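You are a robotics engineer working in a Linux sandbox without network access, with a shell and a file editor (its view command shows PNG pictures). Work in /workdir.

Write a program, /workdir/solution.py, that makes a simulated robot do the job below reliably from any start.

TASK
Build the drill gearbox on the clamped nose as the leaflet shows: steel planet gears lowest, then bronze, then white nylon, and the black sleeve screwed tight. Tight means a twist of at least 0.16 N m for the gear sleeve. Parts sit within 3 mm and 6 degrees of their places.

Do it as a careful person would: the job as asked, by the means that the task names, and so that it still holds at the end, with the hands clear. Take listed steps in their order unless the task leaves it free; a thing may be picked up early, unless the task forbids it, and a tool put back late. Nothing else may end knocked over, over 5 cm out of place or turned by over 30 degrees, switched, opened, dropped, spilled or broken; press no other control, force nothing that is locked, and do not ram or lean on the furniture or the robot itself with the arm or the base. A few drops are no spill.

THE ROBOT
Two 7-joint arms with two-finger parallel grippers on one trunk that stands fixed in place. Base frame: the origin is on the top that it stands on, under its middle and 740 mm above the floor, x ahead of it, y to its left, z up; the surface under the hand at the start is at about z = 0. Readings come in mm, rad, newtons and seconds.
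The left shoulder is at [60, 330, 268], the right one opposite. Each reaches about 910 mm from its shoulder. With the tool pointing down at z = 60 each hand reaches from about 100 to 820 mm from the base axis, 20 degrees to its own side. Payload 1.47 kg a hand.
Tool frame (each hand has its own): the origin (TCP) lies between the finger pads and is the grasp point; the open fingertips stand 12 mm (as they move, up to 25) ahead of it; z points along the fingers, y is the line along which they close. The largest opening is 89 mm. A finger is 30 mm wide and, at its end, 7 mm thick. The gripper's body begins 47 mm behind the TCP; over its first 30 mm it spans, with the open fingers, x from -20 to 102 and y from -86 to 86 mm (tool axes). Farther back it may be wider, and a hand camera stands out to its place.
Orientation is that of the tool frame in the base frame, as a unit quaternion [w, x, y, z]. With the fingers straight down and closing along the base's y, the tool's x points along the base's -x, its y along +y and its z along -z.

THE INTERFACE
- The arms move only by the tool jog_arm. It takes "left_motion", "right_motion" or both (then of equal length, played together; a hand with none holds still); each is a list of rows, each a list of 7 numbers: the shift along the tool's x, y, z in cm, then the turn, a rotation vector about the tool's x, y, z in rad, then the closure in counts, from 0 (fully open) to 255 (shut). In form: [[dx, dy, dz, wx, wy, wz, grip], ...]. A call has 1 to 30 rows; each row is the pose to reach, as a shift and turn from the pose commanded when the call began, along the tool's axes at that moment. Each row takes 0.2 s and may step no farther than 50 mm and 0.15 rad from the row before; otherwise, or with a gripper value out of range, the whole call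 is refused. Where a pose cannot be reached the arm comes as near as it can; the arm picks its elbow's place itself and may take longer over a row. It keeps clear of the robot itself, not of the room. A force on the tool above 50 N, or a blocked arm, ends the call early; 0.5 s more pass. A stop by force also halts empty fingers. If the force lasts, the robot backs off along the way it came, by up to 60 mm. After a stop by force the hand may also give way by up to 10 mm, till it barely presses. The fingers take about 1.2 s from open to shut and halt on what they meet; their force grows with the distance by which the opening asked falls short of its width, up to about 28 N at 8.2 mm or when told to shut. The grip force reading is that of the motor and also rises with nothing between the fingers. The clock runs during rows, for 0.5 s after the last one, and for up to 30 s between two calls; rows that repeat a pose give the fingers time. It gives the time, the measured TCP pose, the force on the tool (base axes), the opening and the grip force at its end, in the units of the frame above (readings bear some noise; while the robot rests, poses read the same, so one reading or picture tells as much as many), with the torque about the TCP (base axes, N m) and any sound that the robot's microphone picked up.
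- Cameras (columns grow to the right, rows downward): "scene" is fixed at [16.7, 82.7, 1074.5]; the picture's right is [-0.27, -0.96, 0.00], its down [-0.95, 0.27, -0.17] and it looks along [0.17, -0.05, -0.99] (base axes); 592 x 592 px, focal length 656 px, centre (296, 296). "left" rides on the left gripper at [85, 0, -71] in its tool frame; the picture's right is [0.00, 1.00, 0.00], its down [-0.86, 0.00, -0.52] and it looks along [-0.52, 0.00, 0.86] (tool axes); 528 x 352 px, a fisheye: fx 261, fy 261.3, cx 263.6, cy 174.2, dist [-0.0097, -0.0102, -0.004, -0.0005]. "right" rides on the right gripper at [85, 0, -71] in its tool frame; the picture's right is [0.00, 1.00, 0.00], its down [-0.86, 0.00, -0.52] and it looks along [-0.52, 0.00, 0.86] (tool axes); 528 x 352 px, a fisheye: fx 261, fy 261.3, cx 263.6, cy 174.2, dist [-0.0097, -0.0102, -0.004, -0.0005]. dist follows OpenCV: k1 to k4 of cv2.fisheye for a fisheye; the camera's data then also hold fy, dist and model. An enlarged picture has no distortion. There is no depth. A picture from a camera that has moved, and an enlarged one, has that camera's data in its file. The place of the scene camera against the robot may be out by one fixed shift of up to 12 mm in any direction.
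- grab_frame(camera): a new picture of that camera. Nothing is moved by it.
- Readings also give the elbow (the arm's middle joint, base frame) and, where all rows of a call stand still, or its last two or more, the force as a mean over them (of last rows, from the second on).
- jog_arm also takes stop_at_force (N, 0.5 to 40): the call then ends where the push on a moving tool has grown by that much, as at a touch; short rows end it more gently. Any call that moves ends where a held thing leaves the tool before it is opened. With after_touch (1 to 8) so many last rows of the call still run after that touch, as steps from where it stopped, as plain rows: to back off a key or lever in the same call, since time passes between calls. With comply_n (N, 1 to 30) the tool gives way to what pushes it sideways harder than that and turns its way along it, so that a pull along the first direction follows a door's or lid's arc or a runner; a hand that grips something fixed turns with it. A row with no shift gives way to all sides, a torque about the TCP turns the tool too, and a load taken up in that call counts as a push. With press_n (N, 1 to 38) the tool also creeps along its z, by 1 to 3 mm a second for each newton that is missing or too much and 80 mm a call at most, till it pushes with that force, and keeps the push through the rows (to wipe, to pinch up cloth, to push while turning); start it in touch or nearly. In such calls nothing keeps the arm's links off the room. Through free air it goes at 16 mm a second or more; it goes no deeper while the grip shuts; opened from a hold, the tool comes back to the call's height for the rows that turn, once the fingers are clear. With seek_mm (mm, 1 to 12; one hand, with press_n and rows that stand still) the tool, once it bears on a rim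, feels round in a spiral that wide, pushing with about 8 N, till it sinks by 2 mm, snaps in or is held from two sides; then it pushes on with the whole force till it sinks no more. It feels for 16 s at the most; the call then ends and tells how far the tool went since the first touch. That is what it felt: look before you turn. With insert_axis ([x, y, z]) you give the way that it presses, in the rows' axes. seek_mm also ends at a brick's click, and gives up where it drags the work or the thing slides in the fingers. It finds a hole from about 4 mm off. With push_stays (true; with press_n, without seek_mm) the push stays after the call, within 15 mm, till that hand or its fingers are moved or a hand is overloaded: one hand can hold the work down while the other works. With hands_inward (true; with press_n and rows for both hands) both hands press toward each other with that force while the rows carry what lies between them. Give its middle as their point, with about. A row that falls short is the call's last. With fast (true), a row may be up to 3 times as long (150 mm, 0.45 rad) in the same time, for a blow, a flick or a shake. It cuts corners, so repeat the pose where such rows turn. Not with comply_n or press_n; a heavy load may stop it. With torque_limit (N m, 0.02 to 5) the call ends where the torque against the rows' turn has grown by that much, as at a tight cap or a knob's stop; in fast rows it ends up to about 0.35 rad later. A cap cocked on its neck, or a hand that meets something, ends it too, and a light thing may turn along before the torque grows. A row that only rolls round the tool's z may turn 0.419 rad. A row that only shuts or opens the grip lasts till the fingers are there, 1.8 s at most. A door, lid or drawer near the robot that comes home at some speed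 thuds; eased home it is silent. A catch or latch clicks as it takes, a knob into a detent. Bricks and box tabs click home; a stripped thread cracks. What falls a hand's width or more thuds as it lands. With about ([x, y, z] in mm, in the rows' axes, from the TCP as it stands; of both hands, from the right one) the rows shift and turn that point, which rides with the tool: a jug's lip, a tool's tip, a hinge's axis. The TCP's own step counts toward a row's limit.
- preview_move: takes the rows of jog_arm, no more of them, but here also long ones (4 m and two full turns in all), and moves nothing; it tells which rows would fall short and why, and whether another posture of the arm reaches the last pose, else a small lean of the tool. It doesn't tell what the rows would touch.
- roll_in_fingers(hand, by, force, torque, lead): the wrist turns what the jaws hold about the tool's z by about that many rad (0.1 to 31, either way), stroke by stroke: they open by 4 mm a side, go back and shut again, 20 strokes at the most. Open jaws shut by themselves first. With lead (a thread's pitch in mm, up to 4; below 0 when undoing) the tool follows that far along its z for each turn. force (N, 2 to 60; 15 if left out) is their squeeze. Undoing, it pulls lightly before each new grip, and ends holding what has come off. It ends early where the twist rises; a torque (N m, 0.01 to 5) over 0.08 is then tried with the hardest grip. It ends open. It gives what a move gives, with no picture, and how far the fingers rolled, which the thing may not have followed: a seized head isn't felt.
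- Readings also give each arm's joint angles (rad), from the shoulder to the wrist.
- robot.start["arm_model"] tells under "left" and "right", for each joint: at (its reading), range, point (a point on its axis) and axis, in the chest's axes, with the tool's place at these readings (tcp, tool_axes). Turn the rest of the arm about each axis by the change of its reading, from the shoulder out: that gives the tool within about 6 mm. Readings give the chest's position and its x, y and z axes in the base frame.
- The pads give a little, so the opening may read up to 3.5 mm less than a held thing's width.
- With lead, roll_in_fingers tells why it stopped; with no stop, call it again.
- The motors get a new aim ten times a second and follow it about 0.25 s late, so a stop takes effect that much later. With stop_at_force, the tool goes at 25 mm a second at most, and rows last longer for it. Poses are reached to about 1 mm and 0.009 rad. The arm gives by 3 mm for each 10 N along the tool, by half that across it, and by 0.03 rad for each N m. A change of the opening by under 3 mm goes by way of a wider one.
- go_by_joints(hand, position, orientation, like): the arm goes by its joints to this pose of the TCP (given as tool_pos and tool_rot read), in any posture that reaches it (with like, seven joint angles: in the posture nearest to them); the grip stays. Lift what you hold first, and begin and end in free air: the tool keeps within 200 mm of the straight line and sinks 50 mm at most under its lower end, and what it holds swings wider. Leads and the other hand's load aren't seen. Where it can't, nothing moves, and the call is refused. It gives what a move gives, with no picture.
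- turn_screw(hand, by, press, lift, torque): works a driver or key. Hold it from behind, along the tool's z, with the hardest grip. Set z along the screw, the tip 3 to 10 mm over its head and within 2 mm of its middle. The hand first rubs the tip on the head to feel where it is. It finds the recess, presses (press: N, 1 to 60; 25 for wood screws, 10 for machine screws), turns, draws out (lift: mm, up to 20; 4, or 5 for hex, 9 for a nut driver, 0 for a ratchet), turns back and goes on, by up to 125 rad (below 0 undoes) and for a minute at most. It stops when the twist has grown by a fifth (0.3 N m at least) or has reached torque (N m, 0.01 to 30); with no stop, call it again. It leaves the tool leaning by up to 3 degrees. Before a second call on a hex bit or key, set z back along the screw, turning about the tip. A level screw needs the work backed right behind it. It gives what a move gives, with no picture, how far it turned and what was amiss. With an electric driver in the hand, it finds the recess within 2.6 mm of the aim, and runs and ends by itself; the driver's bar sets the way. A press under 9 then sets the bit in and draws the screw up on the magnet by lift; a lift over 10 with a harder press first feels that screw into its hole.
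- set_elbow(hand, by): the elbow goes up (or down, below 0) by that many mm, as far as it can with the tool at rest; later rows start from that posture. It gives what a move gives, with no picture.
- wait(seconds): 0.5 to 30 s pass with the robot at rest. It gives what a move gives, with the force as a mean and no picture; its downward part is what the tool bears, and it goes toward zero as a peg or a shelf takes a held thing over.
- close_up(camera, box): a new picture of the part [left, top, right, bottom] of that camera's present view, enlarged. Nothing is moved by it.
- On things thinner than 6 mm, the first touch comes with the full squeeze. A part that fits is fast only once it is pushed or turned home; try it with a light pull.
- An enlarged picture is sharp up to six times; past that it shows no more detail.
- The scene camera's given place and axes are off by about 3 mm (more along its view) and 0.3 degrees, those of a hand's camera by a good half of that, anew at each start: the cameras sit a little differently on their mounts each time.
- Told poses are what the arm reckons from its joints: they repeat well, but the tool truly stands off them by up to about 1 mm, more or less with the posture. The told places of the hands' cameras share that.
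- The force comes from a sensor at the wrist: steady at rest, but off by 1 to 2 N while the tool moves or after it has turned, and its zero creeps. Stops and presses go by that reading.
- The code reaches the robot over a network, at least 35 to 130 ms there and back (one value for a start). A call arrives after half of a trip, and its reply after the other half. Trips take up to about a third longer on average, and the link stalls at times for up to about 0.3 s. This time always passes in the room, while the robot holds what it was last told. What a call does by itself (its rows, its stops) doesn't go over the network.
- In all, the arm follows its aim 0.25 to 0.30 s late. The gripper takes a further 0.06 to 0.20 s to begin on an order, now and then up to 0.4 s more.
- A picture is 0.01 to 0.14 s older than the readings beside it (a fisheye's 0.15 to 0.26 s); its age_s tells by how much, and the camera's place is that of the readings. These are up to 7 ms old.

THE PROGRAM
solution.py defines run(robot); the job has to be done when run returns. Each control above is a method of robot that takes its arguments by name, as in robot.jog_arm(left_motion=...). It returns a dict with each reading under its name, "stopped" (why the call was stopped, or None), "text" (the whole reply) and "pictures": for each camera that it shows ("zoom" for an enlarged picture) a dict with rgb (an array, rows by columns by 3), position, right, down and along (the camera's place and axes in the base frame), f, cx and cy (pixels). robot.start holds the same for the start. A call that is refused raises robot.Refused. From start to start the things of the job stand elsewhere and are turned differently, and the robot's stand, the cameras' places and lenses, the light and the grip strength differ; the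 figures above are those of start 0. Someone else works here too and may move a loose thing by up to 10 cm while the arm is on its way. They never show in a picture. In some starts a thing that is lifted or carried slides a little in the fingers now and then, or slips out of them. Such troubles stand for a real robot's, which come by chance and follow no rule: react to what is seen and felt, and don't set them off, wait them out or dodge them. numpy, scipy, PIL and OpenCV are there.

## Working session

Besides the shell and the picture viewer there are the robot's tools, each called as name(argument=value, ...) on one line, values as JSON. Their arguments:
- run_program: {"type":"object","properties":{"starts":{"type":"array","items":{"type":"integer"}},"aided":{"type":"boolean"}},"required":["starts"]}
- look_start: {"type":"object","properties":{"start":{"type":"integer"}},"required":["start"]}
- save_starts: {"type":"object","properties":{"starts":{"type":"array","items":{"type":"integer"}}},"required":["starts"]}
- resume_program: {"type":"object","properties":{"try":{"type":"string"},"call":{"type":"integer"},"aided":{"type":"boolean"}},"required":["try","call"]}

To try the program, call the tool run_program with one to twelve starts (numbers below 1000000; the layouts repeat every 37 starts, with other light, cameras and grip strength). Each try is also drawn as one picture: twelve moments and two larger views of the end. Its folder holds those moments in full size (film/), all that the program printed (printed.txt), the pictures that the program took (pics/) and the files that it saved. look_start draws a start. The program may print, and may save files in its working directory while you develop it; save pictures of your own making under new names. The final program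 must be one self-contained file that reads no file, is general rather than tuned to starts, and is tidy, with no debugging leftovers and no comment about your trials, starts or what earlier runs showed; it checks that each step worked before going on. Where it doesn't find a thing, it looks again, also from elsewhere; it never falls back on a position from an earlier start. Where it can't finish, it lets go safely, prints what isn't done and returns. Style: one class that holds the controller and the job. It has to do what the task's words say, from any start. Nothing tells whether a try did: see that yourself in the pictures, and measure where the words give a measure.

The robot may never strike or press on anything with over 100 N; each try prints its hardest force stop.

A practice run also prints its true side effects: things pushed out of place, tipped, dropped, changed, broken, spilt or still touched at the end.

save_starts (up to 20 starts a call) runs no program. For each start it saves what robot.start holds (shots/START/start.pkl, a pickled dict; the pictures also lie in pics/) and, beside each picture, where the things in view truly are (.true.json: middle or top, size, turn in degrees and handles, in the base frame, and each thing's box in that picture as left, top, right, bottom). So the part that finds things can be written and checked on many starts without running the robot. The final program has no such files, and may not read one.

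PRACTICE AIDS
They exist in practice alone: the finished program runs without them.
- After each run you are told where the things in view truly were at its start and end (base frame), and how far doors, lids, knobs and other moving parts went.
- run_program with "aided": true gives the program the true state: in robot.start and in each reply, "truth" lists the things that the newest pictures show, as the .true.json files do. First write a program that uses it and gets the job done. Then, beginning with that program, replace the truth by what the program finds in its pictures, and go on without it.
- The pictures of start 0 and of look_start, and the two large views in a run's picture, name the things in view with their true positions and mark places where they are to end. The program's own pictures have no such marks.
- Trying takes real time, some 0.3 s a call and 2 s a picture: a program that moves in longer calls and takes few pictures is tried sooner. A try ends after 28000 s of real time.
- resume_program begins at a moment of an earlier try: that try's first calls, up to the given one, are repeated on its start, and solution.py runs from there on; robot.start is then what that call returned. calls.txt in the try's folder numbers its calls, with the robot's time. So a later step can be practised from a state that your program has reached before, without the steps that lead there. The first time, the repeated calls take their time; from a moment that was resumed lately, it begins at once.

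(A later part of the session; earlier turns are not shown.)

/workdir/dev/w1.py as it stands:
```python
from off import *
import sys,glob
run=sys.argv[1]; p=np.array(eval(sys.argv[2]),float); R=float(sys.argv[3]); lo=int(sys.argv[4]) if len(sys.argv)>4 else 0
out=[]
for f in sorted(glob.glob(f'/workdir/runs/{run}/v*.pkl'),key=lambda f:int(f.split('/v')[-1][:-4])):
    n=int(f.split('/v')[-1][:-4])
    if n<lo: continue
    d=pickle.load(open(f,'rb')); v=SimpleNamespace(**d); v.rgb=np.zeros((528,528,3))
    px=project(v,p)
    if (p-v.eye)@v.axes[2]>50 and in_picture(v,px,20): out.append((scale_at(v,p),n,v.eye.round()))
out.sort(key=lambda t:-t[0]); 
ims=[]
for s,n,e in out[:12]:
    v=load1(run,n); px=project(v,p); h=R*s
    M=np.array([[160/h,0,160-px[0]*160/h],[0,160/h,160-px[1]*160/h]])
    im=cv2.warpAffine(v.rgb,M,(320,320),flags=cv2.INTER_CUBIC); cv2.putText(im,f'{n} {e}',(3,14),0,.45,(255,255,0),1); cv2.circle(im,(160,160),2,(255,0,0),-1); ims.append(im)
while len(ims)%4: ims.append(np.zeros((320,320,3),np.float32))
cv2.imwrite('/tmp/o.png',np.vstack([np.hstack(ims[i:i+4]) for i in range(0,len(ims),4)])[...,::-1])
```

```bash
cd /workdir && cat src/5_constants.py src/6_controller.py
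```

```text
SHORT = "out of reach"
TOUCH = "lies on the row's line"
SCATTER = np.diag([0.5] * 3 + [0.004] * 3) ** 2
LET_GO = 6
LIFT = 10
MOST_LEAN = 1.1
STEEP = 0.6
SEEN = 0.4
MISSES = [(0, 0), (0, 0), (0, 0.9), (0, -0.9), (0.7, 0), (-0.7, 0), (0, 1.8), (0, -1.8)]
SEAT_LEVELS = {"spindle": 22.6, "ring": 62, "washer": 41.2, "motor": 33, "sleeve": 54, "gear": 0, "carrier": 0}
HOVER = {"spindle": 12, "gear": 13, "carrier": 25, "ring": 12, "washer": 25, "motor": 25, "sleeve": 12}


RESTS = {"gear": [(0, 1), (np.pi / 2, 15)], "carrier": [(0, 1), (0.56, 16), (0.3, 8), (np.pi, 1)],
         "spindle": [(0, 1), (1.26, 36), (np.pi, 1)], "motor": [(0, 1), (1.67, 36), (1.35, 36), (1, 36), (np.pi, 1)],
         "ring": [(0, 1), (np.pi / 2, 36)], "sleeve": [(0, 1), (np.pi, 1), (np.pi / 2, 36)]}
COUNTS = {"motor": 1, "sleeve": 1, "ring": 1, "washer": 1, "spindle": 1, "carrier": 2, "gear": 9}
STEPS = [("spindle", None), *[("gear", "steel")] * 3, ("carrier", None), *[("gear", "bronze")] * 3, ("carrier", None),
         *[("gear", "nylon")] * 3, ("ring", None), ("washer", None), ("motor", None), ("sleeve", None)]
ABOVE_ALL = 280
ABOVE_PARTS = 80
TIPS_UPRIGHT = {"gear": (0, 0.3, 0.55), "carrier": (0, 0.56, 1, 1.3)}
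TIGHT = 0.3
THREAD = 5


def make_target(place, tilts=(0,), cost=0, skip=(), hover=30, releases=(0, 2, 4, 7), haste=0.1, on_pin=False, **facts):
    """A place to set a part down at one of some tilts, coming from hover above it. The part is let go at one
    of the heights releases, at a cost of haste for each mm. The things to skip aren't in the hand's way."""
    return SimpleNamespace(place=place, tilts=tilts, cost=cost, skip=skip, hover=hover, releases=releases, haste=haste,
                           on_pin=on_pin, **facts)


# ---------------------------------------------------------------- the controller and the job

class GearboxBuilder:
    def __init__(self, robot):
        self.robot = robot
        self.readings = robot.start
        self.arms = {hand: arm_model(robot.start, hand) for hand in HANDS}
        self.order = {hand: closure(robot.start[f"{hand}_gripper_width"]) for hand in HANDS}
        self.mount = {hand: np.zeros(3) for hand in HANDS}
        self.offset = {hand: np.zeros(3) for hand in HANDS}
        self.load = {hand: None for hand in HANDS}
        self.parked = {hand: self.links(hand) for hand in HANDS}
        self.commanded, self.doubt = {}, {}
        for hand in HANDS:
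            self.start_anew(hand)
        self.working = set(HANDS)
        self.things = []
        self.floor = ABOVE_ALL
        self.sides = [-np.inf, np.inf]
        self.nose = self.clamp = self.block = self.mat = None
        self.bearing = 0
        self.swings = SWINGS
        self.traces = []
        self.steps = list(STEPS)

    # ------------------------------------------------------------ readings

    def call(self, control, **arguments):
        try:
            reply = getattr(self.robot, control)(**arguments)
        except self.robot.Refused as refusal:
            raise Setback(f"a call was refused ({refusal})") from refusal
        if "left_tool_pos" in reply:
            self.readings = reply
        return reply

    def tool(self, hand):
        w, x, y, z = self.readings[f"{hand}_tool_rot"]
        return frame(self.readings[f"{hand}_tool_pos"] - self.offset[hand], Rotation.from_quat([x, y, z, w]).as_rotvec())

    def joints(self, hand):
        return solve(self.arms[hand], self.tool(hand), self.readings[f"{hand}_joint angles"])[0][0]

    def links(self, hand):
        return limbs(self.arms[hand], np.array([self.readings[f"{hand}_joint angles"]]))[0]

    def opening(self, hand):
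        return self.readings[f"{hand}_gripper_width"]

    # ------------------------------------------------------------ clearance

    def room(self, points, skip=(), hand=None):
        """How far points are from the bench's things and from the robot's fixed parts. Those of a hand
        also have to keep off the other arm, and farther off the robot."""
        flat = points.reshape(-1, 3)
        gap = np.minimum(FAR_SIDE - flat[:, 0], 60)
        bodies = [(thing.shape, thing.pose, 0) for thing in self.things if not among(thing, skip)]
        bodies += [(ARM_HULL, frame(arm.points[0] * [1, 1, 0]), -2.5) for arm in self.arms.values()]
        bodies += [(TRUNK, frame(), 4 if hand else -2)]
        for shape, pose, margin in bodies:
            near = length(flat - apply(pose, shape.middle)) < shape.size + margin + 25
            if near.any():
                gap[near] = np.minimum(gap[near], distance(shape, pose, flat[near]) - margin)
        high = flat[:, 2] > 70
        if hand and high.any():
            gap[high] = np.minimum(gap[high], self.room_aloft(hand, flat[high]))
        return gap.reshape(points.shape[:-1])

    def room_aloft(self, hand, points):
        """How far points are from the other arm, parked, and from the camera pole."""
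        to_arm = cdist(points, self.parked[other_than(hand)]) - LIMB_RADII
        return np.minimum(to_arm.min(1), cdist(points, POLE).min(1) - 22) - BODY_MARGIN

    def arm_room(self, hand, joints):
        """For rows of joint angles: how far the arm's links keep off the other arm, the pole and the bench's things."""
        balls = limbs(self.arms[hand], joints)
        gap = self.room_aloft(hand, balls.reshape(-1, 3)).reshape(balls.shape[:2]) - 42
        low = balls[..., 2] < 340
        for thing in self.things:
            near = low & (length(balls - apply(thing.pose, thing.shape.middle)) < thing.shape.size + 90)
            if near.any():
                gap[near] = np.minimum(gap[near], distance(thing.shape, thing.pose, balls[near]) - 58)
        return gap.min(1)

    def clearance(self, hand, poses, points, skip=()):
        """For each tool pose: how near these points of the tool frame come to anything but the bench.

        What stands to the sides of the job's things isn't known, so the hand stays high there.
        """
        poses = np.reshape(poses, (-1, 4, 4))
        points = points @ poses[:, :3, :3].transpose(0, 2, 1) + poses[:, None, :3, 3]
        within = np.minimum(points[..., 1] - self.sides[0], self.sides[1] - points[..., 1])
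        return np.minimum(self.room(points, skip, hand), np.maximum(within, points[..., 2] - ABOVE_ALL)).min(1)

    # ------------------------------------------------------------ motion

    def rows(self, hand, poses):
        steps = inverse(self.commanded[hand]) @ np.array(poses)
        return np.column_stack([steps[:, :3, 3] / 10, turn_of(steps), np.full(len(steps), self.order[hand])]).tolist()

    def start_anew(self, hand):
        """Takes the measured pose for the commanded one, as the robot does after a stop."""
        self.commanded[hand], self.doubt[hand] = self.tool(hand), SCATTER

    def track(self, hand, pose, settled):
        """Notes a new commanded pose. Rows are relative, so a small error of the last one is carried
        along and grows with the way; a Kalman filter takes it out again where the tool is at rest."""
        lever = np.eye(6)
        lever[:3, 3:] = np.cross((pose - self.commanded[hand])[:3, 3], np.eye(3))
        doubt = lever @ self.doubt[hand] @ lever.T + SCATTER / 50
        gain = doubt @ np.linalg.inv(doubt + SCATTER) * settled
        error = gain @ [*(self.tool(hand) - pose)[:3, 3], *turn_of(self.tool(hand) @ inverse(pose))]
        self.commanded[hand], self.doubt[hand] = moved(pose, error[:3], error[3:]), doubt - gain @ doubt

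    def follow(self, hand, poses, rest=0, **guards):
        """Takes the tool through poses, and holds the last for some rows. Tells why it stopped, if it did."""
        poses = list(poses) + list(poses[-1:]) * rest
        while poses:
            batch, poses = poses[:30], poses[30:]
            reply = self.call("jog_arm", **{f"{hand}_motion": self.rows(hand, batch)}, **guards)
            short, touched = SHORT in reply["text"], TOUCH in reply["text"]
            if touched:
                line = unit((batch[-1] - self.commanded[hand])[:3, 3])
                self.track(hand, moved(batch[-1], line * ((self.tool(hand) - batch[-1])[:3, 3] @ line)), False)
            elif reply["stopped"] or short:
                self.start_anew(hand)
            else:
                self.track(hand, batch[-1], rest > 1 and not poses)
            if reply["stopped"] or short and not alike(self.tool(hand), batch[-1], 8, 0.04):
                return reply["stopped"] or SHORT
        return None

    def move(self, hand, goal, step=30, rest=2, **guards):
        return self.follow(hand, between(self.commanded[hand], goal, step), rest, **guards)

    def grip(self, hand, width):
        self.order[hand] = closure(width)
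        self.call("jog_arm", **{f"{hand}_motion": [[0, 0, 0, 0, 0, 0, self.order[hand]]]})

    def way_to(self, hand, goal, width=0, jams=()):
        """Tool poses that lead through free air to a goal and round the places of jams, or None.
        But for its ends, the way stays above the floor."""
        arm, load = self.arms[hand], self.load[hand]
        points = gripper(round(max(width, self.opening(hand)))).coarse
        if load:
            points = np.vstack([points, apply(load.in_hand, load.shape.skin)])
        ends, postures = np.array([self.tool(hand), goal]), np.array([self.joints(hand), solve(arm, goal)[0][0]])
        gaps, lows = self.clearance(hand, ends, points) - 1, lowest(ends, points) - 2
        arm_gap = min(self.arm_room(hand, postures).min() - 3, 0)

        def free(joints, margin, climb):
            poses = forward(arm, joints)[0]
            apart = poses[:, None, :3, 3] - ends[:, :3, 3]
            gap = np.minimum((gaps + 0.07 * length(apart)).min(1), margin)
            low = np.minimum((lows + climb * np.maximum(length(apart[..., :2]) - 30, 0)).min(1), self.floor)
            clear = (self.clearance(hand, poses, points) > gap) & (lowest(poses, points) > low) & (self.arm_room(hand, joints) > arm_gap)
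            for jam in jams:
                clear &= length(poses[:, :3, 3] - jam) > min(70, 0.8 * length(ends[:, :3, 3] - jam).min())
            return clear

        corners = postures if free(glide(postures, 0.4), WAY_MARGIN, 1).all() else None
        for margin, climb in ((WAY_MARGIN, 1), (5, 1), (5, 0.2), (1.5, 0.2)):
            if corners is None:
                nodes = np.vstack([postures, stations(arm, ends, postures)])
                corners = shortest_way(nodes, partial(free, margin=margin, climb=climb))
        if corners is None:
            return None
        poses = forward(arm, glide(corners, 0.15))[0]
        pace = np.clip(self.clearance(hand, poses[1:], points) / WAY_MARGIN, 0.3, 1)
        steps = np.maximum(length(np.diff(poses[:, :3, 3], axis=0)) / 36, length(turn_of(poses[1:] @ inverse(poses[:-1]))) / 0.115)
        rows = np.unique(np.floor(np.append(0, np.cumsum(steps / pace))), return_index=True)[1][1:]
        return [*poses[rows], goal]

    def jam_on(self, hand, way):
        """Where on a way the arm would fall short, or None."""
        way = way[::-(len(way) // 30 + 1)][::-1]
        rows = np.array(self.rows(hand, way))
        for before, turn in zip(rows[:, 3:6], rows[1:, 3:6]):
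            turn -= 2 * np.pi * unit(turn) * (length(turn - before) > np.pi)
        text = self.call("preview_move", **{f"{hand}_motion": rows.tolist()})["text"]
        for row, shift, turn in re.findall(r"row (\d+): [^;]*; short by ([\d.]+) mm and ([\d.]+) rad", text):
            if float(shift) > 2.5 or float(turn) > 0.03:
                return way[int(row) - 1][:3, 3]
        return None

    def raise_elbow(self, hand):
        """Takes an elbow that has drifted out and down back up to where the plans have it."""
        arm = self.arms[hand]
        sag = forward(arm, solve(arm, self.tool(hand))[0])[1][0, 3, 2] - self.readings[f"{hand}_elbow"][2]
        if sag > 20:
            self.call("set_elbow", hand=hand, by=min(sag, 200))

    def take(self, hand, way):
        """Follows a way; piece by piece where the hand leans so far that the arm could sink with its elbow."""
        piece = 6 if tilt_of(np.array(way)).min() < np.pi - STEEP else len(way)
        for first in range(0, len(way), piece):
            if piece < len(way) or tilt_of(way[-1]) < np.pi - STEEP:
                self.raise_elbow(hand)
            stopped = self.follow(hand, way[first:first + piece], 3 * (first + piece >= len(way)))
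            if stopped:
                return stopped
        return None if alike(self.commanded[hand], way[-1], 1.5, 0.015) else self.move(hand, way[-1])

    def go(self, hand, goal, width=None):
        """Goes through free air to a pose, setting the opening on the way. Where the arm is held up, it backs off."""
        jams = []
        for _ in range(5):
            way = self.way_to(hand, goal, width or 0, jams)
            if way is None:
                break
            if width is not None:
                self.order[hand] = closure(width)
            jam = self.jam_on(hand, way)
            if jam is None:
                stopped = self.take(hand, way)
                if not stopped and alike(self.tool(hand), goal, 3, 0.03):
                    return
                jam = self.tool(hand)[:3, 3]
                self.move(hand, way[max(length(np.array(way)[:, :3, 3] - jam).argmin() - 2, 0)])
            elif length(jam - goal[:3, 3]) < 5:
                break
            jams.append(jam)
        raise Setback("there is no free way for the hand")

    def park(self, hand):
        if hand in self.working:
            self.go(hand, parking(self.arms[hand], self.swings[0]))
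            self.parked[hand] = self.links(hand)
            self.working.discard(hand)

    def park_anew(self, swings):
        """Parks both arms at the first of some swings; it decides where their shoulders stand out."""
        self.swings = swings
        for hand in sorted(HANDS, key=lambda hand: hand not in self.working):
            self.working.add(hand)
            self.park(hand)

    def travel(self, hand, goal, width=None):
        """Parks the other arm, then goes to a pose."""
        self.park(other_than(hand))
        self.working.add(hand)
        self.go(hand, goal, width)

    def effort(self, hand, joints):
        """What it costs to reach rows of joint angles: the way there, and being near a joint's end."""
        way = np.abs(joints - self.readings[f"{hand}_joint angles"])[:, [0, 6]] @ [0.1, 0.06]
        cramped = np.maximum(np.abs(joints[:, [0, 3, 6]] - [0, 1.92, 0]) - [1.9, 1.02, 2.3], 0).sum(1)
        return way + cramped + 0.1 * (hand not in self.working)

    # ------------------------------------------------------------ pictures

    def picture(self, hand, point, radius):
        """An enlarged picture of the ball with this radius round a point."""
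        lens = self.robot.start["pictures"][hand]
        right, down, along = apply(inverse(self.tool(hand) @ CAMERA), point)
        off_axis = np.arctan2(np.hypot(right, down), along)
        middle = [lens["cx"], lens["cy"]] + lens["f"] * off_axis * unit(np.array([right, down]))
        half = np.clip(lens["f"] * np.arctan2(radius, length([right, down, along])), 44, 170)
        middle = np.clip(middle, half, np.array(lens["rgb"].shape[1::-1]) - half)
        reply = self.call("close_up", camera=hand, box=[*(middle - half).tolist(), *(middle + half).tolist()])
        tool = self.tool(hand)
        view = make_view(reply["pictures"]["zoom"], tool, tool[:3, :3] @ self.mount[hand] - self.offset[hand], self.opening(hand))
        view.links = np.vstack([self.links(hand)[:-12], self.links(other_than(hand))])
        return view

    def picture_of(self, hand, points):
        """An enlarged picture that takes in some points."""
        eye = apply(self.tool(hand), CAMERA[:3, 3])
        rays = 130 * unit(points - eye)
        middle = (rays.min(0) + rays.max(0)) / 2
        return self.picture(hand, eye + middle, length(rays - middle).max() + 2)

    def shows(self, view, points, things=(), margin=7):
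        """Which points a view shows, with neither the robot nor these things before them."""
        seen = in_picture(view, project(view, points), 8)
        bodies = [(view.hand, view.tool, 3), (TRUNK, frame(), 7), *((thing.shape, thing.pose, margin) for thing in things)]
        for shape, pose, grown in bodies + [(ARM_FOOT, frame(arm.points[0] * [1, 1, 0]), 5) for arm in self.arms.values()]:
            seen[seen] = ~hidden(shape, pose, points[seen], view.eye, -grown)
        for balls, radius in ((view.links, 65), (POLE, 26)):
            rays = unit(points[seen] - view.eye)
            along = np.maximum(rays @ (balls - view.eye).T, 0)
            seen[seen] = (length(balls - view.eye) ** 2 - along ** 2).min(1) > radius ** 2
        return seen

    def blockers(self, point, skip=()):
        """The shapes and poses of the things that may hide what is at a point."""
        return [(thing.shape, thing.pose) for thing in self.things if not among(thing, skip)
                and length(apply(thing.pose, thing.shape.middle) - point) < thing.shape.size + 90]

    def look(self, point, radius, away, slant, hands=HANDS, bearing=None):
        """Takes a picture of a point from so far away, slanting by about so much from the vertical."""
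        turn, slants = (grid.ravel() for grid in np.meshgrid(compass(24), np.arange(0, 1.1, 0.15)))
        tools = frame(point) @ spin(Z, turn) @ spin(Y, slants) @ frame(Z * away) @ spin(Y, -0.27) @ spin(X, np.pi) @ frame(-CAMERA[:3, 3])
        choices, tries = [], 3
        for hand in hands:
            joints, reached = solve(self.arms[hand], tools)
            across = -point[1] * np.sign(self.arms[hand].points[0, 1])
            costs = 2 * np.abs(slants - slant) + self.effort(hand, joints) + max(across - 60, 0) / 150
            if bearing is not None:
                costs += np.abs(wrap(turn - bearing))
            choices += [(costs[k], hand, k, joints[k]) for k in np.flatnonzero(reached)]
        for _, hand, k, joints in sorted(choices, key=lambda choice: choice[0]):
            sight = point + unit(apply(tools[k], CAMERA[:3, 3]) - point) * np.arange(45, away, 10)[:, None]
            if (self.clearance(hand, tools[k], gripper(89).coarse)[0] > 20 and self.arm_room(hand, joints[None])[0] > 0
                    and lowest(tools[k], gripper(89).corners) > self.floor and self.room(sight).min() > 0):
                try:
                    self.travel(hand, tools[k], 89)
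                    return self.picture(hand, point, radius)
                except Setback:
                    tries -= 1
                    if not tries:
                        break
        return None

    def calibrate(self, hand):
        """Finds how the camera sits on its mount from looks all round the nose. Returns how far off this arm has the nose."""
        rows, seen = [], []
        outward = np.angle((self.nose.pose[:3, 3] - self.arms[hand].points[0]) @ [1, 1j, 0])
        for bearing in (-1.9, 0, 1.9):
            view = self.look(apply(self.nose.pose, Z * 55), 36, 165, 0.45, [hand], outward + bearing)
            if view:
                pose, support = locate(view, self.nose.shape, [self.nose.pose], spread(9, 1), [4, 4, 4, 0.003, 0.003, 0.01])
                if support > 0.5:
                    rows.append(np.hstack([np.eye(3)[:, :2], -view.tool[:3, :3]]))
                    seen.append(pose[:3, 3] - self.nose.pose[:3, 3])
        if not rows:
            raise Setback("the nose isn't where it was seen")
        rows, seen = np.vstack(rows), np.concatenate(seen)
        found = np.linalg.solve(rows.T @ rows + np.diag([0, 0, 0.02, 0.02, 0.02]), rows.T @ seen)
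        self.mount[hand] += found[2:]
        return np.array([*found[:2], 0])
```

```bash
cd /workdir && cat src/9_job.py
```

```text
    def freedom(self, skip):
        """For each cell of the bench: how much room a hand has there, but for some things."""
        taken = ~self.mat
        for level in (5, 30):
            taken |= self.room(BENCH + Z * level, skip, "left") < 1
        free = np.minimum(ndimage.distance_transform_edt(~taken) * CELL, 100)
        return free - np.maximum(np.abs(BENCH[..., 1] - np.mean(self.sides)) + 150 - np.ptp(self.sides) / 2, 0)

    def spots(self, thing, tilts):
        """For each arm, the freest place on the mat to set a thing down, at one of some tilts."""
        free = self.freedom([thing])
        free -= 0.05 * length(BENCH - self.nose.pose[:3, 3]) + np.maximum(60 - length(BENCH - thing.pose[:3, 3]), 0)
        targets = []
        for arm in self.arms.values():
            merit = free - 0.3 * np.maximum(np.abs(length(BENCH - arm.points[0] * [1, 1, 0]) - 330) - 70, 0)
            targets.append(make_target(BENCH.reshape(-1, 3)[merit.argmax()], tilts=sorted({*tilts, *np.negative(tilts)}),
                                       cost=(100 - merit.max()) / 100, skip=[thing]))
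        return targets

    def put_down(self, hand, targets):
        """Sets the held thing down on the mat. Where it is left to tip over, it has to be found again."""
        thing = self.load[hand]
        way = self.placement(hand, thing.shape, thing.in_hand, targets)
        if way is None:
            raise Setback(f"there is no place to set the {thing.kind} down")
        self.travel(hand, moved(way.tool, Z * way.target.hover))
        self.check_load(hand)
        self.move(hand, moved(way.tool, Z * (way.release or -2)), step=3, rest=1, stop_at_force=4)
        self.let_go(hand)
        thing.failures, thing.moves = [], thing.moves + 1
        if min(abs(tilt_of(thing.pose) - tilt_of(poses[0])) for poses in rests(thing.kind)) > 0.15:
            self.forget(thing)

    def set_aside(self, thing):
        """Moves a thing to a free place, nearer to upright if that can be done. Tells whether it could be gripped."""
        lying = [(tilt,) for tilt, _ in RESTS.get(thing.kind, []) if tilt_of(thing.pose) > 2 > tilt > 1][:1]
        for tilts in (TIPS_UPRIGHT.get(thing.kind, (0,)), *lying, (tilt_of(thing.pose),)):
            targets = self.spots(thing, tilts)
            grasp = self.approach(thing, partial(self.plan, targets=targets))
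            if grasp:
                self.pick(thing, grasp)
                self.put_down(grasp.hand, targets)
                return True
        return False

    def best_drag(self, hand, gear):
        """The straight shift of a hand that takes the gear in its fingers most into the open."""
        shifts = on_circle(1, compass(36))[:, None] * np.arange(0, 73, 4)[:, None]
        tools, places = frame(shifts.reshape(-1, 3)) @ self.tool(hand), apply(gear.pose, gear.shape.middle) + shifts
        gaps = self.clearance(hand, tools, gripper(round(self.opening(hand))).skin, [gear]).reshape(shifts.shape[:2])
        gaps = np.minimum(gaps, self.room(places, [gear]) - 8)
        clear = (gaps > np.minimum(gaps[:, :1] + 0.1 * length(shifts), 2) - 0.3) & solve(self.arms[hand], tools)[1].reshape(gaps.shape)
        free = ndimage.map_coordinates(self.freedom([gear]), np.moveaxis((places - BENCH[0, 0])[..., :2] / CELL, -1, 0), order=1)
        merit = np.where(np.cumprod(clear, 1), np.minimum(free, 85) - 0.1 * length(shifts), -99)
        return shifts.reshape(-1, 3)[merit.argmax()]

    def draw_out(self, gear):
        """Nips a gear that can't be gripped and draws it over the mat into the open. Tells whether that was tried.
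        The squeeze is light, or the gear would pop out."""
        grasp = gear.kind == "gear" and apply(gear.pose, gear.shape.middle)[2] < 9 and self.approach(gear, self.best_nip)
        if not grasp:
            return False
        hand, shift = grasp.hand, 0 * Z
        if self.descend(grasp, 2):
            self.grip(hand, grasp.width - 2)
            start = self.tool(hand)
            self.move(hand, moved(self.commanded[hand], self.best_drag(hand, gear) + 0.7 * Z), step=6, stop_at_force=8)
            shift = (self.tool(hand) - start)[:3, 3] * [1, 1, 0]
            self.grip(hand, grasp.opening)
        self.move(hand, moved(grasp.standoff, shift), step=12, rest=3)
        before, gear.pose = gear.pose, moved(gear.pose, shift)
        if not self.refit(hand, gear, 9):
            gear.pose = before
        drawn = length((gear.pose - before)[:3, 3]) > 4
        gear.failures = [] if drawn else [*gear.failures, (hand, grasp.tool)]
        return True

    def shift_block(self, thing):
        """Draws the wooden block a little away from a thing that it hems in, by its tall post; twice at the most."""
        block, middle = self.block, apply(thing.pose, thing.shape.middle)
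        shift = max(on_circle(14, compass(24)), key=lambda shift: distance(block.shape, block.pose, middle - shift))
        room = self.room(apply(block.pose, block.shape.skin) + shift, [block, *self.loose()]).min()
        if block.moves > 1 or room < 3 or not 5 < distance(block.shape, block.pose, middle) < 45:
            return
        tools = frame(apply(block.pose, POST + Z * (46 + fingertip(26)))) @ spin(Z, compass(24)) @ spin(X, np.pi)
        choices = []
        for hand in HANDS:
            joints, reached = solve(self.arms[hand], tools)
            gaps = np.min([self.clearance(hand, frame(way) @ tools, gripper(40).coarse) for way in (0 * Z, shift, Z * 40)], 0)
            choices += [(self.effort(hand, joints)[k] - gaps[k] / 10, hand, k) for k in np.flatnonzero(reached & (gaps > 2))]
        if not choices:
            return
        _, hand, k = min(choices)
        grasp = SimpleNamespace(hand=hand, tool=tools[k], standoff=moved(tools[k], Z * 40), opening=40)
        self.travel(hand, grasp.standoff, grasp.opening)
        if self.descend(grasp, 0):
            self.grip(hand, -1)
            self.move(hand, moved(self.commanded[hand], shift), step=4, stop_at_force=12)
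            shift = (self.tool(hand) - grasp.tool)[:3, 3] * [1, 1, 0]
            self.grip(hand, grasp.opening)
            for other in self.loose():
                other.pose = moved(other.pose, shift * (distance(block.shape, block.pose, apply(other.pose, other.shape.skin)).min() < 2))
            block.pose, block.moves = moved(block.pose, shift), block.moves + 1
        self.move(hand, moved(self.tool(hand), Z * 40))

    def make_way(self, thing):
        """Moves a thing that can't be gripped for its seat, or else the nearest loose thing that can be moved.
        Where none can, the block is shifted, they are all made out anew and the arms are parked otherwise."""
        points = apply(thing.pose, thing.shape.skin)
        gaps = [(distance(other.shape, other.pose, points).min(), other) for other in self.loose()
                if other is not thing and other.kind != "washer"]
        near = [other for gap, other in sorted(gaps, key=lambda pair: pair[0] - pair[1].shape.size) if gap < 60]
        if not (self.set_aside(thing) or self.draw_out(thing) or any(self.set_aside(other) for other in near)):
            if not thing.failures:
                self.shift_block(thing)
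                self.bearing += 2.4
                view = self.look(apply(thing.pose, thing.shape.middle), 100, 260, 0.45, bearing=self.bearing)
                if view:
                    for other in [thing, *near]:
                        self.forget(other)
                    self.examine([view])
                self.park_anew(self.swings[1:] + self.swings[:1])
                raise Setback(f"the {thing.kind} can't be reached")
            thing.failures = []

    # ------------------------------------------------------------ the job

    def seat_of(self, thing, target):
        """The pose in which a part comes to rest in a seat."""
        return frame(apply(target.base.pose, target.local) + Z * THREAD * (thing.kind == "sleeve"))

    def settle(self, thing, seats, play):
        """Notes a part as seated if it lies in one of some seats, but for some play. Tells whether it does."""
        for target in seats:
            seat, pose = self.seat_of(thing, target), thing.pose
            if length(apply(pose - seat, thing.shape.middle)) < play and tilt_of(pose) < 0.07:
                thing.pose, thing.base = moved(pose, Z * (seat - pose)[2, 3], leaning(pose, frame())), target.base
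        return thing.base is not None

    def seated(self, hand, thing, target):
        """Looks whether a part that was let go sits in its seat, if need be also from another side."""
        seat = self.seat_of(thing, target)
        points = np.vstack([apply(seat, thing.shape.skin), target.landmarks])
        middle = (points.min(0) + points.max(0)) / 2
        radius = length(points - middle).max() + 4
        seen = self.find_at_seat(self.picture(hand, middle, radius), thing, target)
        if thing.base is None:
            self.bearing += 2.4
            view = self.look(middle, radius, 190, 0.45, bearing=self.bearing)
            seen = self.find_at_seat(view, thing, target) if view else seen
        if not seen:
            self.forget(thing)
        return thing.base is not None

    def find_at_seat(self, view, thing, target):
        """Notes where a view shows a part, in its seat or above it. Tells whether it is made out."""
        shape, seat = WASHER_HOLE if thing.kind == "washer" else thing.shape, self.seat_of(thing, target)
        blockers = self.blockers(seat[:3, 3], [thing, self.clamp])
        sway = 0.003 if thing.kind == "washer" else 0.02
        pose, support = locate(view, shape, [seat], spread(4, 0.7), [3, 3, 0.1, sway, sway, 0.3], blockers)
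        if thing.kind == "gear":
            thing.pose, thing.base = seat, target.base
            self.sight(view, target.base, [])
        LOG('VERIFY', thing.kind, P6(pose), 'seat', P6(self.seat_of(thing, target)), 'off %.2f' % length(apply(pose - self.seat_of(thing, target), shape.middle)), '%.2f' % support)
        thing.pose, thing.base = pose, None
        if support > SEEN and self.settle(thing, [target], 1.5):
            return True
        higher = frame(np.outer(np.arange(0, shape.entry + 6, 2), Z)) @ seat
        pose, _ = best_match(view, looks(shape, seat)[1], higher, spread(3, 1), 0.7, [*blockers, (view.hand, view.tool)])
        thing.pose, support = locate(view, shape, [pose], spread(12, 1), [3, 3, 3, 7 * sway, 7 * sway, 0.3], blockers)
        LOG('NOT SEATED?', P6(thing.pose), '%.2f' % support)
        if support > SEEN:
            self.settle(thing, [target], 2)
        return support > SEEN

    def base_for(self, kind):
        """The seated part that the next one goes onto."""
        stack = [self.nose, *(thing for thing in self.things if thing.base is not None)]
        under = {"gear": ("spindle", "carrier"), "carrier": ("spindle", "carrier"), "washer": ("ring",), "motor": ("ring",)}
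        return [thing for thing in stack if thing.kind in under.get(kind, ("nose",))][-1]

    def fit(self, kind, metal):
        """One try at seating a part. Tells whether it sits."""
        self.search(kind)
        seats = self.seats(kind, self.base_for(kind))
        things = sorted(self.loose(kind, metal), key=lambda thing: tilt_of(thing.pose).round(1) + len(thing.failures) - thing.pose[2, 3] / 10)
        if not things:
            raise Setback(f"no {kind} is to be found")
        for thing in things:
            grasp = self.approach(thing, partial(self.plan, targets=seats))
            if not among(thing, self.loose(kind, metal)):
                return False
            if self.settle(thing, seats, 2):
                return True
            if grasp:
                self.pick(thing, grasp)
                target = self.insert(grasp.hand, seats)
                self.let_go(grasp.hand)
                return self.seated(grasp.hand, thing, target)
        self.make_way(things[0])
        return False

    def recover(self):
        """Frees the hands after a setback: what is still held goes down on the mat, what fell has to be found."""
        for hand, thing in self.load.items():
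            if thing and self.holds(hand, thing.shape):
                self.put_down(hand, self.spots(thing, (0, tilt_of(thing.pose))))
            elif thing:
                self.load[hand] = None
                self.traces.append((self.traces[-1] + self.tool(hand)[:3, 3]) / 2)
                self.traces.append(self.tool(hand)[:3, 3])

    def persist(self, action, *arguments):
        """Repeats an action till it tells that it is done."""
        for _ in range(12):
            try:
                self.recover()
                if action(*arguments):
                    return
            except Setback as setback:
                print(f"Trying again: {setback}.")
                LOG('SETBACK', setback)
        raise Setback("too many tries failed")

    def tighten(self):
        """One try at screwing the sleeve down. Tells whether it is tight."""
        sleeve, motor = (next(thing for thing in self.things if thing.kind == kind) for kind in ("sleeve", "motor"))
        shape = sleeve.shape
        level = sleeve.pose[2, 3] + shape.solids[1].top + fingertip(shape.width) - 7
        tools = frame([*sleeve.pose[:2, 3], level]) @ spin(Z, compass(24)) @ spin(X, np.pi)
        choices = []
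        for hand in HANDS:
            joints, reached = solve(self.arms[hand], tools)
            costs = self.effort(hand, joints) + np.abs(joints[:, 6] + 0.8) + np.abs(joints[:, 3] - 2.2)
            choices += [(costs[k], hand, k) for k in np.flatnonzero(reached)]
        _, hand, k = min(choices)
        self.travel(hand, moved(tools[k], Z * 30), shape.width + 10)
        view = self.picture(hand, apply(sleeve.pose, shape.middle), shape.size + 6)
        pose, support = locate(view, shape, [sleeve.pose], spread(3, 0.7), [2, 2, 0.1, 0.01, 0.01, 0.3], [(motor.shape, motor.pose)])
        goal = moved(tools[k], (pose - sleeve.pose)[:3, 3] * [1, 1, 0] * (support > SEEN))
        if self.move(hand, goal, step=5, stop_at_force=8):
            self.move(hand, moved(goal, Z * 30))
            raise Setback("the fingers don't pass over the sleeve")
        rolled, tight = 0, False
        while rolled < 45 and not tight:
            reply = self.call("roll_in_fingers", hand=hand, by=24, force=15, torque=TIGHT, lead=1.5)
            LOG(reply["text"].split("chest axes")[1].split("\n")[1:])
            rolled += 24
            tight = "rose to the torque" in reply["text"]
        self.start_anew(hand)
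        self.grip(hand, shape.width + 14)
        self.move(hand, moved(self.tool(hand), Z * 45), step=15, rest=3)
        view = self.picture(hand, apply(sleeve.pose, shape.middle), shape.size + 6)
        home = moved(sleeve.pose, Z * (self.seats("sleeve", self.nose)[0].place - sleeve.pose[:3, 3])[2])
        pose, support = locate(view, shape, [home], spread(3, 0.7), [0.3, 0.3, 4, 0.01, 0.01, 0.3], [(motor.shape, motor.pose)])
        LOG('TIGHT', tight, P6(pose), '%.2f' % support)
        return tight and (support < SEEN or (pose - home)[2, 3] < 2)

    def withdraw(self, hand):
        """Parks a hand. What it still holds is first lowered till it rests, and let go."""
        if self.load[hand]:
            self.move(hand, moved(self.tool(hand), -Z * self.tool(hand)[2, 3]), step=4, stop_at_force=4)
            self.let_go(hand)
        self.park(hand)

    def build(self):
        """Does the job, or as much of it as can be done, and leaves the hands empty and clear."""
        try:
            self.survey()
            while self.steps:
                self.persist(self.fit, *self.steps[0])
                self.steps.pop(0)
                if self.swings != SWINGS:
                    self.park_anew(SWINGS)
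            self.persist(self.tighten)
            print("The gearbox is built and its sleeve is tight.")
        except Setback as setback:
            left = [" ".join(filter(None, step[::-1])) for step in self.steps] + ["tightening the sleeve"]
            print(f"Not done ({setback}): {', '.join(left)}.")
        for action in (self.recover, *(partial(self.withdraw, hand) for hand in HANDS)):
            try:
                action()
            except Setback as setback:
                print(f"The hands aren't clear: {setback}.")


def run(robot):
    GearboxBuilder(robot).build()
```

```bash
cd /workdir && ./py w1.py 053_start97 "(149,-221,26)" 50
```

```text
[ WARN:0@0.427] global loadsave.cpp:1063 imwrite_ Unsupported depth image for selected encoder is fallbacked to CV_8U.
```

View /tmp/o.png

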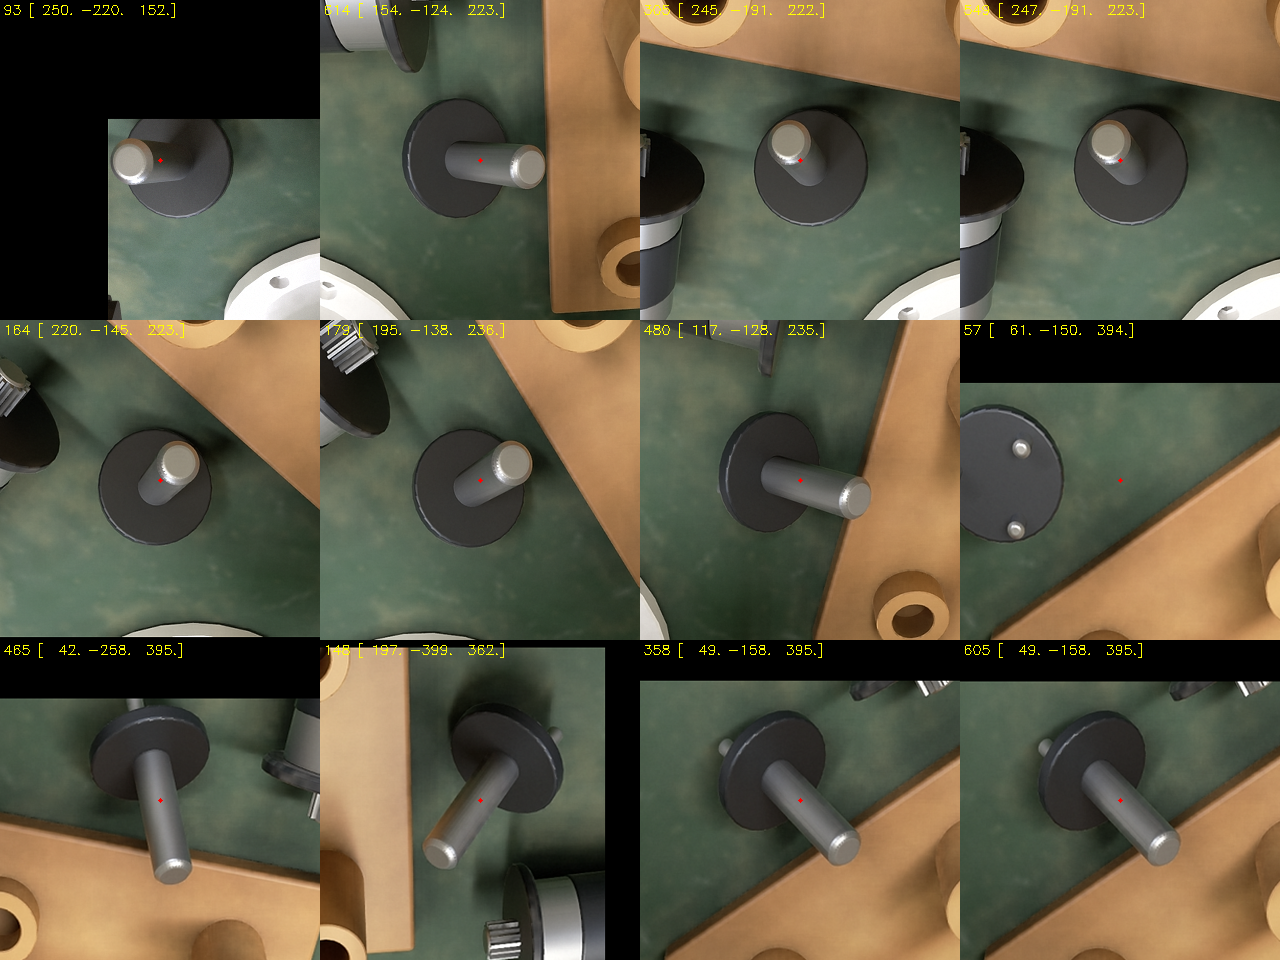

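```bash
cd /workdir && cat dev/w1.py dev/w4.py dev/off.py dev/kin.py dev/trace.py; ls dev
```

```text
from off import *
import sys,glob
run=sys.argv[1]; p=np.array(eval(sys.argv[2]),float); R=float(sys.argv[3]); lo=int(sys.argv[4]) if len(sys.argv)>4 else 0
out=[]
for f in sorted(glob.glob(f'/workdir/runs/{run}/v*.pkl'),key=lambda f:int(f.split('/v')[-1][:-4])):
    n=int(f.split('/v')[-1][:-4])
    if n<lo: continue
    d=pickle.load(open(f,'rb')); v=SimpleNamespace(**d); v.rgb=np.zeros((528,528,3))
    px=project(v,p)
    if (p-v.eye)@v.axes[2]>50 and in_picture(v,px,20): out.append((scale_at(v,p),n,v.eye.round()))
out.sort(key=lambda t:-t[0]); 
ims=[]
for s,n,e in out[:12]:
    v=load1(run,n); px=project(v,p); h=R*s
    M=np.array([[160/h,0,160-px[0]*160/h],[0,160/h,160-px[1]*160/h]])
    im=cv2.warpAffine(v.rgb,M,(320,320),flags=cv2.INTER_CUBIC); cv2.putText(im,f'{n} {e}',(3,14),0,.45,(255,255,0),1); cv2.circle(im,(160,160),2,(255,0,0),-1); ims.append(im)
while len(ims)%4: ims.append(np.zeros((320,320,3),np.float32))
cv2.imwrite('/tmp/o.png',np.vstack([np.hstack(ims[i:i+4]) for i in range(0,len(ims),4)])[...,::-1])
from off import *
V=load(sys.argv[1]); ns=eval(sys.argv[2]); ns=[n for n in V if n in ns]; print(ns)
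S=int(sys.argv[3]) if len(sys.argv)>3 else 400
ims=[cv2.resize(show(V[n],[],gamma=.7),(S,S)) for n in ns[:12]]
while len(ims)%4: ims.append(0*ims[0])
cv2.imwrite('/tmp/o.png',np.vstack([np.hstack(ims[i:i+4]) for i in range(0,len(ims),4)]))
import sys,glob,pickle,json,time,os
sys.path.insert(0,'/workdir')
from core import *
import core
from mont import mont
np.set_printoptions(precision=2,suppress=True,linewidth=200)
def load(run):
    out={}
    pngs=sorted(glob.glob(f'/workdir/runs/{run}/pics/*zoom*.png'),key=lambda f:int(os.path.basename(f).split('_')[0]))
    pk=sorted(glob.glob(f'/workdir/runs/{run}/v*.pkl'),key=lambda f:int(os.path.basename(f)[1:-4]))
    pngs=pngs[len(pngs)-len(pk):]
    for f,g in zip(pk,pngs):
        d=pickle.load(open(f,'rb'))
        v=SimpleNamespace(rgb=np.float32(cv2.imread(g)[...,::-1]),eye=d['eye'],axes=d['axes'],f=d['f'],centre=d['centre'],tool=d['tool'],hand=gripper(round(d['width'])),fields={},side=d['hand'],point=d['point'],truth=d.get('truth'),n=int(os.path.basename(f)[1:-4]),png=g,width=d['width'],links=d.get('links'))
        out[v.n]=v
    return out
def show(v,items,s=1.0,gamma=1.0,text=None,spacing=1.0):
    im=np.uint8(255*(v.rgb[...,::-1]/255)**gamma); im=cv2.resize(im,None,fx=s,fy=s,interpolation=cv2.INTER_CUBIC)
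    for it in items:
        shape,pose=it[:2]; col=it[2] if len(it)>2 else (0,0,255)
        pts,_=outline(v,shape,pose,spacing,[(v.hand,v.tool)])
        for p in (project(v,pts)+.5)*s:
            if 0<=p[0]<im.shape[1] and 0<=p[1]<im.shape[0]: im[int(p[1]):int(p[1])+1+(s>1),int(p[0]):int(p[0])+1+(s>1)]=col
    cv2.putText(im,str(getattr(v,'n',''))+' '+(text or ''),(3,14),0,.5,(0,255,255),1)
    return im
def P6(T): return '[%.2f %.2f %.2f|tilt %.1f yaw %.1f]'%(*T[:3,3],np.degrees(tilt_of(T)),np.degrees(np.arctan2(T[1,0],T[0,0])))
def LOG(*a): print(*a)
core.LOG=LOG; core.P6=P6
def builder(i):
    return GearboxBuilder(SimpleNamespace(start=pickle.load(open(f'/workdir/shots/{i%37}/start.pkl','rb'))))
def load1(run,n):
    pngs=sorted(glob.glob(f'/workdir/runs/{run}/pics/*zoom*.png'),key=lambda f:int(os.path.basename(f).split('_')[0]))
    pk=sorted(glob.glob(f'/workdir/runs/{run}/v*.pkl'),key=lambda f:int(os.path.basename(f)[1:-4]))
    pngs=pngs[len(pngs)-len(pk):] if len(pngs)>=len(pk) else pngs
    for f,g in zip(pk,pngs):
        if int(os.path.basename(f)[1:-4])==n:
            d=pickle.load(open(f,'rb'))
            return SimpleNamespace(rgb=np.float32(cv2.imread(g)[...,::-1]),eye=d['eye'],axes=d['axes'],f=d['f'],centre=d['centre'],tool=d['tool'],hand=gripper(round(d['width'])),fields={},side=d['hand'],point=d['point'],n=n,png=g,width=d['width'],links=d.get('links'))
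"""offline kinematic robot: follows commands exactly, no pictures"""
from off import *
class Kin(GearboxBuilder):
    rows=0
    def setpose(self,hand,T):
        q=solve(self.arms[hand],T)[0][0]; x,y,z,w=Rotation.from_matrix(T[:3,:3]).as_quat()
        self.readings={**self.readings,hand+'_tool_pos':T[:3,3]+self.offset[hand],hand+'_tool_rot':[w,x,y,z],hand+'_joint angles':q}
        self.commanded[hand]=T
    def setw(self,hand):
        w=np.interp(self.order[hand],[0,50,100,150,200,230,255],[88.8,72.2,54,36.6,18.9,8.1,-.8])
        if self.order[hand]==255: w=self.wanted
        self.readings={**self.readings,hand+'_gripper_width':w}
    def follow(self,hand,poses,rest=0,**g):
        poses=list(poses); prev=self.commanded[hand]
        for p in poses:
            d=inverse(prev)@p; assert length(d[:3,3])<50 and length(turn_of(d))<.15,('step',length(d[:3,3]),length(turn_of(d))); prev=p
        self.rows+=len(poses)+rest; self.setpose(hand,poses[-1]); self.setw(hand)
    def grip(self,hand,width): self.order[hand]=closure(width); self.setw(hand)
    def pick(self,thing,grasp): self.wanted=thing.shape.width; super().pick(thing,grasp)
    def picture(self,hand,point,radius): return None
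def fromdump(run,name):
    i=int(run.split('start')[1]); b=Kin(SimpleNamespace(start=pickle.load(open(f'/workdir/shots/{i%37}/start.pkl','rb'))))
    d=pickle.load(open(f'/workdir/runs/{run}/{name}.pkl','rb')); r=d.pop('readings',None); b.__dict__.update(d); b.floor=ABOVE_PARTS
    b.block=[t for t in b.things if t.kind=='block'][0]
    for t in b.things+[t for t in b.load.values() if t]: t.shape=SHAPES[t.kind]
    for h in HANDS: b.setpose(h,b.commanded[h]); b.order[h]=0; b.setw(h); b.parked[h]=limbs(b.arms[h],solve(b.arms[h],parking(b.arms[h],.95))[0])[0]
    return b
class Blind(Kin):
    def jam_on(self,*a): return None
    def raise_elbow(self,h): pass
    def refit(self,*a): return True
    def look_ahead(self,*a): return False
    def aim(self,hand,target):
        held=self.tool(hand)@self.load[hand].in_hand
        return moved(self.tool(hand), apply(target.base.pose, target.local) - held[:3, 3], leaning(held, frame()), held[:3, 3])
    def seated(self,hand,thing,target): return self.settle(thing,[target],50)
    def search(self,kind): pass
    def follow(self,hand,poses,rest=0,**g):
        self.track_=getattr(self,'track_',[])+[(hand,p) for p in poses]; return super().follow(hand,poses,rest,**g)
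def blind(run,name):
    b=fromdump(run,name); b.__class__=Blind; return b

# ================= development tracing (not part of the final program)
import time as _time, pickle as _pickle
np.set_printoptions(precision=2, suppress=True, linewidth=200)
_log = None
def LOG(*a):
    global _log
    if _log is None: _log = open('log.txt', 'w'); print('WALL', _time.strftime('%T'), file=_log)
    print(*a, file=_log); _log.flush()
def P6(T):
    if T is None: return 'None'
    return '[%.1f %.1f %.1f|tilt %.1f yaw %.0f]' % (*T[:3, 3], np.degrees(tilt_of(T)), np.degrees(np.arctan2(T[1, 0], T[0, 0])))
_call = GearboxBuilder.call
_T0 = _time.time(); _N = [0]; _spent = {}
def _traced(self, control, **k):
    t = _time.time(); r = _call(self, control, **k); _N[0] += 1; dt = _time.time() - t
    _spent[control] = _spent.get(control, 0) + dt
    if 'truth' in r: self.truth = r['truth']
    if control in ('close_up', 'grab_frame'): return r
    h = k.get('hand') or ('left' if 'left_motion' in k else 'right')
    extra = [l for l in r['text'].split('\n') if not l.startswith(('left_', 'right_', 'clock', 'chest', 'head pan')) and 'joints allow' not in l]
    extra = [l.replace('the force on the tool changed by as much as was asked', 'TOUCH').replace("; the commanded pose now lies on the row's line, as far along as the tool got", '').replace('; the commanded pose is now the measured one', '').replace('every row is in reach', 'ok').replace('(right hand)', '').replace('(left hand)', '') for l in extra]
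    rr = self.readings
    LOG('  #%d %s %s n%d %.1fs' % (_N[0], control[:4], h[0], len(k.get(h + '_motion', [])), dt), P6(self.tool(h) @ spin(X, np.pi)), 'F', rr[h + '_wrist_force'], 'Tz', rr[h + '_wrist_torque'][2], 'w', rr[h + '_gripper_width'], rr[h + '_finger_force'], 'q3 %.2f q6 %.2f' % (rr[h + '_joint angles'][2], rr[h + '_joint angles'][5]), extra or '')
    return r
GearboxBuilder.call = _traced
_picture = GearboxBuilder.picture
def _saved(self, hand, point, radius):
    v = _picture(self, hand, point, radius); v.n = _N[0]
    _pickle.dump(dict(eye=v.eye, axes=v.axes, f=v.f, centre=v.centre, tool=v.tool, width=self.opening(hand), hand=hand, links=v.links, point=point, truth=getattr(self, 'truth', None)), open('v%03d.pkl' % _N[0], 'wb'))
    return v
GearboxBuilder.picture = _saved
KIND = {'output spindle': 'spindle', 'planet carrier': 'carrier', 'ring gear': 'ring', 'thrust washer': 'washer', 'drill motor': 'motor', 'gear sleeve': 'sleeve'}


def dump(b, name):
    _pickle.dump({k: v for k, v in b.__dict__.items() if k not in ('robot', 'readings', 'arms', 'truth', 'survey')} | {'readings': {k: v for k, v in b.readings.items() if k.startswith(('left_', 'right_', 'clock'))}}, open(name + '.pkl', 'wb')); LOG('DUMP', name, _N[0])
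_persist = GearboxBuilder.persist
def _persisting(self, action, *a):
    dump(self, 's%02d' % (16 - len(self.steps))); t = _time.time(); LOG('STEP', a, [np.average(np.array(g.shades)[:, :2], 0, np.array(g.shades)[:, 2]).round(2).tolist() if g.shades else None for g in self.loose('gear')] if len(self.steps) == 15 else '')
    try: return _persist(self, action, *a)
    finally: LOG('took %.0f total %.0f clock %.0f' % (_time.time() - t, _time.time() - _T0, self.readings['clock']), {k: round(v) for k, v in _spent.items()})
GearboxBuilder.persist = _persisting
_examine = GearboxBuilder.examine
def _examining(self, *a, **k):
    _examine(self, *a, **k)
    LOG('MISSING', self.missing(), 'total %.0f' % (_time.time() - _T0), 'mount', *self.mount.values(), 'offset', self.offset['left'])
GearboxBuilder.examine = _examining
_plan = GearboxBuilder.plan
def _planning(self, thing, targets, *a):
    t = _time.time(); g = _plan(self, thing, targets, *a)
    LOG('plan', thing.kind, P6(thing.pose), '%.1fs' % (_time.time() - t), g and (g.hand, 'cost %.2f' % g.cost, P6(g.tool @ spin(X, np.pi)), g.opening))
    return g
GearboxBuilder.plan = _planning
def restore(b, path):
    d = _pickle.load(open(path, 'rb')); d.pop('readings', 0); b.__dict__.update(d); b.block = [t for t in b.things if t.kind == 'block'][0]
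    for t in b.things + [t for t in b.load.values() if t]: t.shape = SHAPES.get(t.kind, t.shape)
def resumed(robot, path):
    first = _pickle.load(open('/workdir/shots/%d/start.pkl' % (int(path.split('start')[1].split('/')[0]) % 37), 'rb'))
    now = robot.wait(seconds=0.5)
    robot.start = {**first, **{k: v for k, v in now.items() if k.startswith(('left_', 'right_', 'clock'))}}
    b = GearboxBuilder(robot); restore(b, '/workdir/runs/' + path + '.pkl'); b.survey = lambda: None
    for h in HANDS:
        if not hasattr(b.doubt.get(h), 'shape') or not alike(b.commanded[h], b.tool(h), 2, .02): b.start_anew(h)
        b.parked[h] = limbs(b.arms[h],solve(b.arms[h],parking(b.arms[h],b.swings[0]))[0])[0]
    return b
_nip = GearboxBuilder.best_nip
def _nipping(self, thing):
    t = _time.time(); g = _nip(self, thing)
    LOG('nip', P6(thing.pose), '%.1fs' % (_time.time() - t), g and (g.hand, 'cost %.2f' % g.cost, P6(g.tool @ spin(X, np.pi)), g.opening))
    return g
GearboxBuilder.best_nip = _nipping
aid.py
base.py
det.py
det2.py
dims.py
e1.py
e10.py
e11.py
e12.py
e13.py
e14.py
e2.py
e3.py
e4.py
e5.py
e6.py
e7.py
e8.py
e9.py
ed.py
fit1.py
full.py
g1.py
g2.py
g3.py
g4.py
g5.py
g6.py
g7.py
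grip.py
k1.py
k2.py
kin.py
mast.py
meas.py
mon.sh
names.py
off.py
p1.py
rect.py
rect2.py
rep.sh
src_1000
st.py
sub.py
t1.py
t2.py
t3.py
t4.py
t5.py
t6.py
t7.py
t8.py
t9.py
trace.py
u1.py
u2.py
u3.py
u4.py
u5.py
u6.py
v1.py
v2.py
w1.py
w10.py
w11.py
w12.py
w2.py
w3.py
w4.py
w5.py
w6.py
w7.py
w8.py
w9.py
x1.py
x2.py
x3.py
x4.py
x5.py
x6.py
x7.py
x8.py
x9.py
y1.py
y2.py
y3.py
y4.py
y5.py
```

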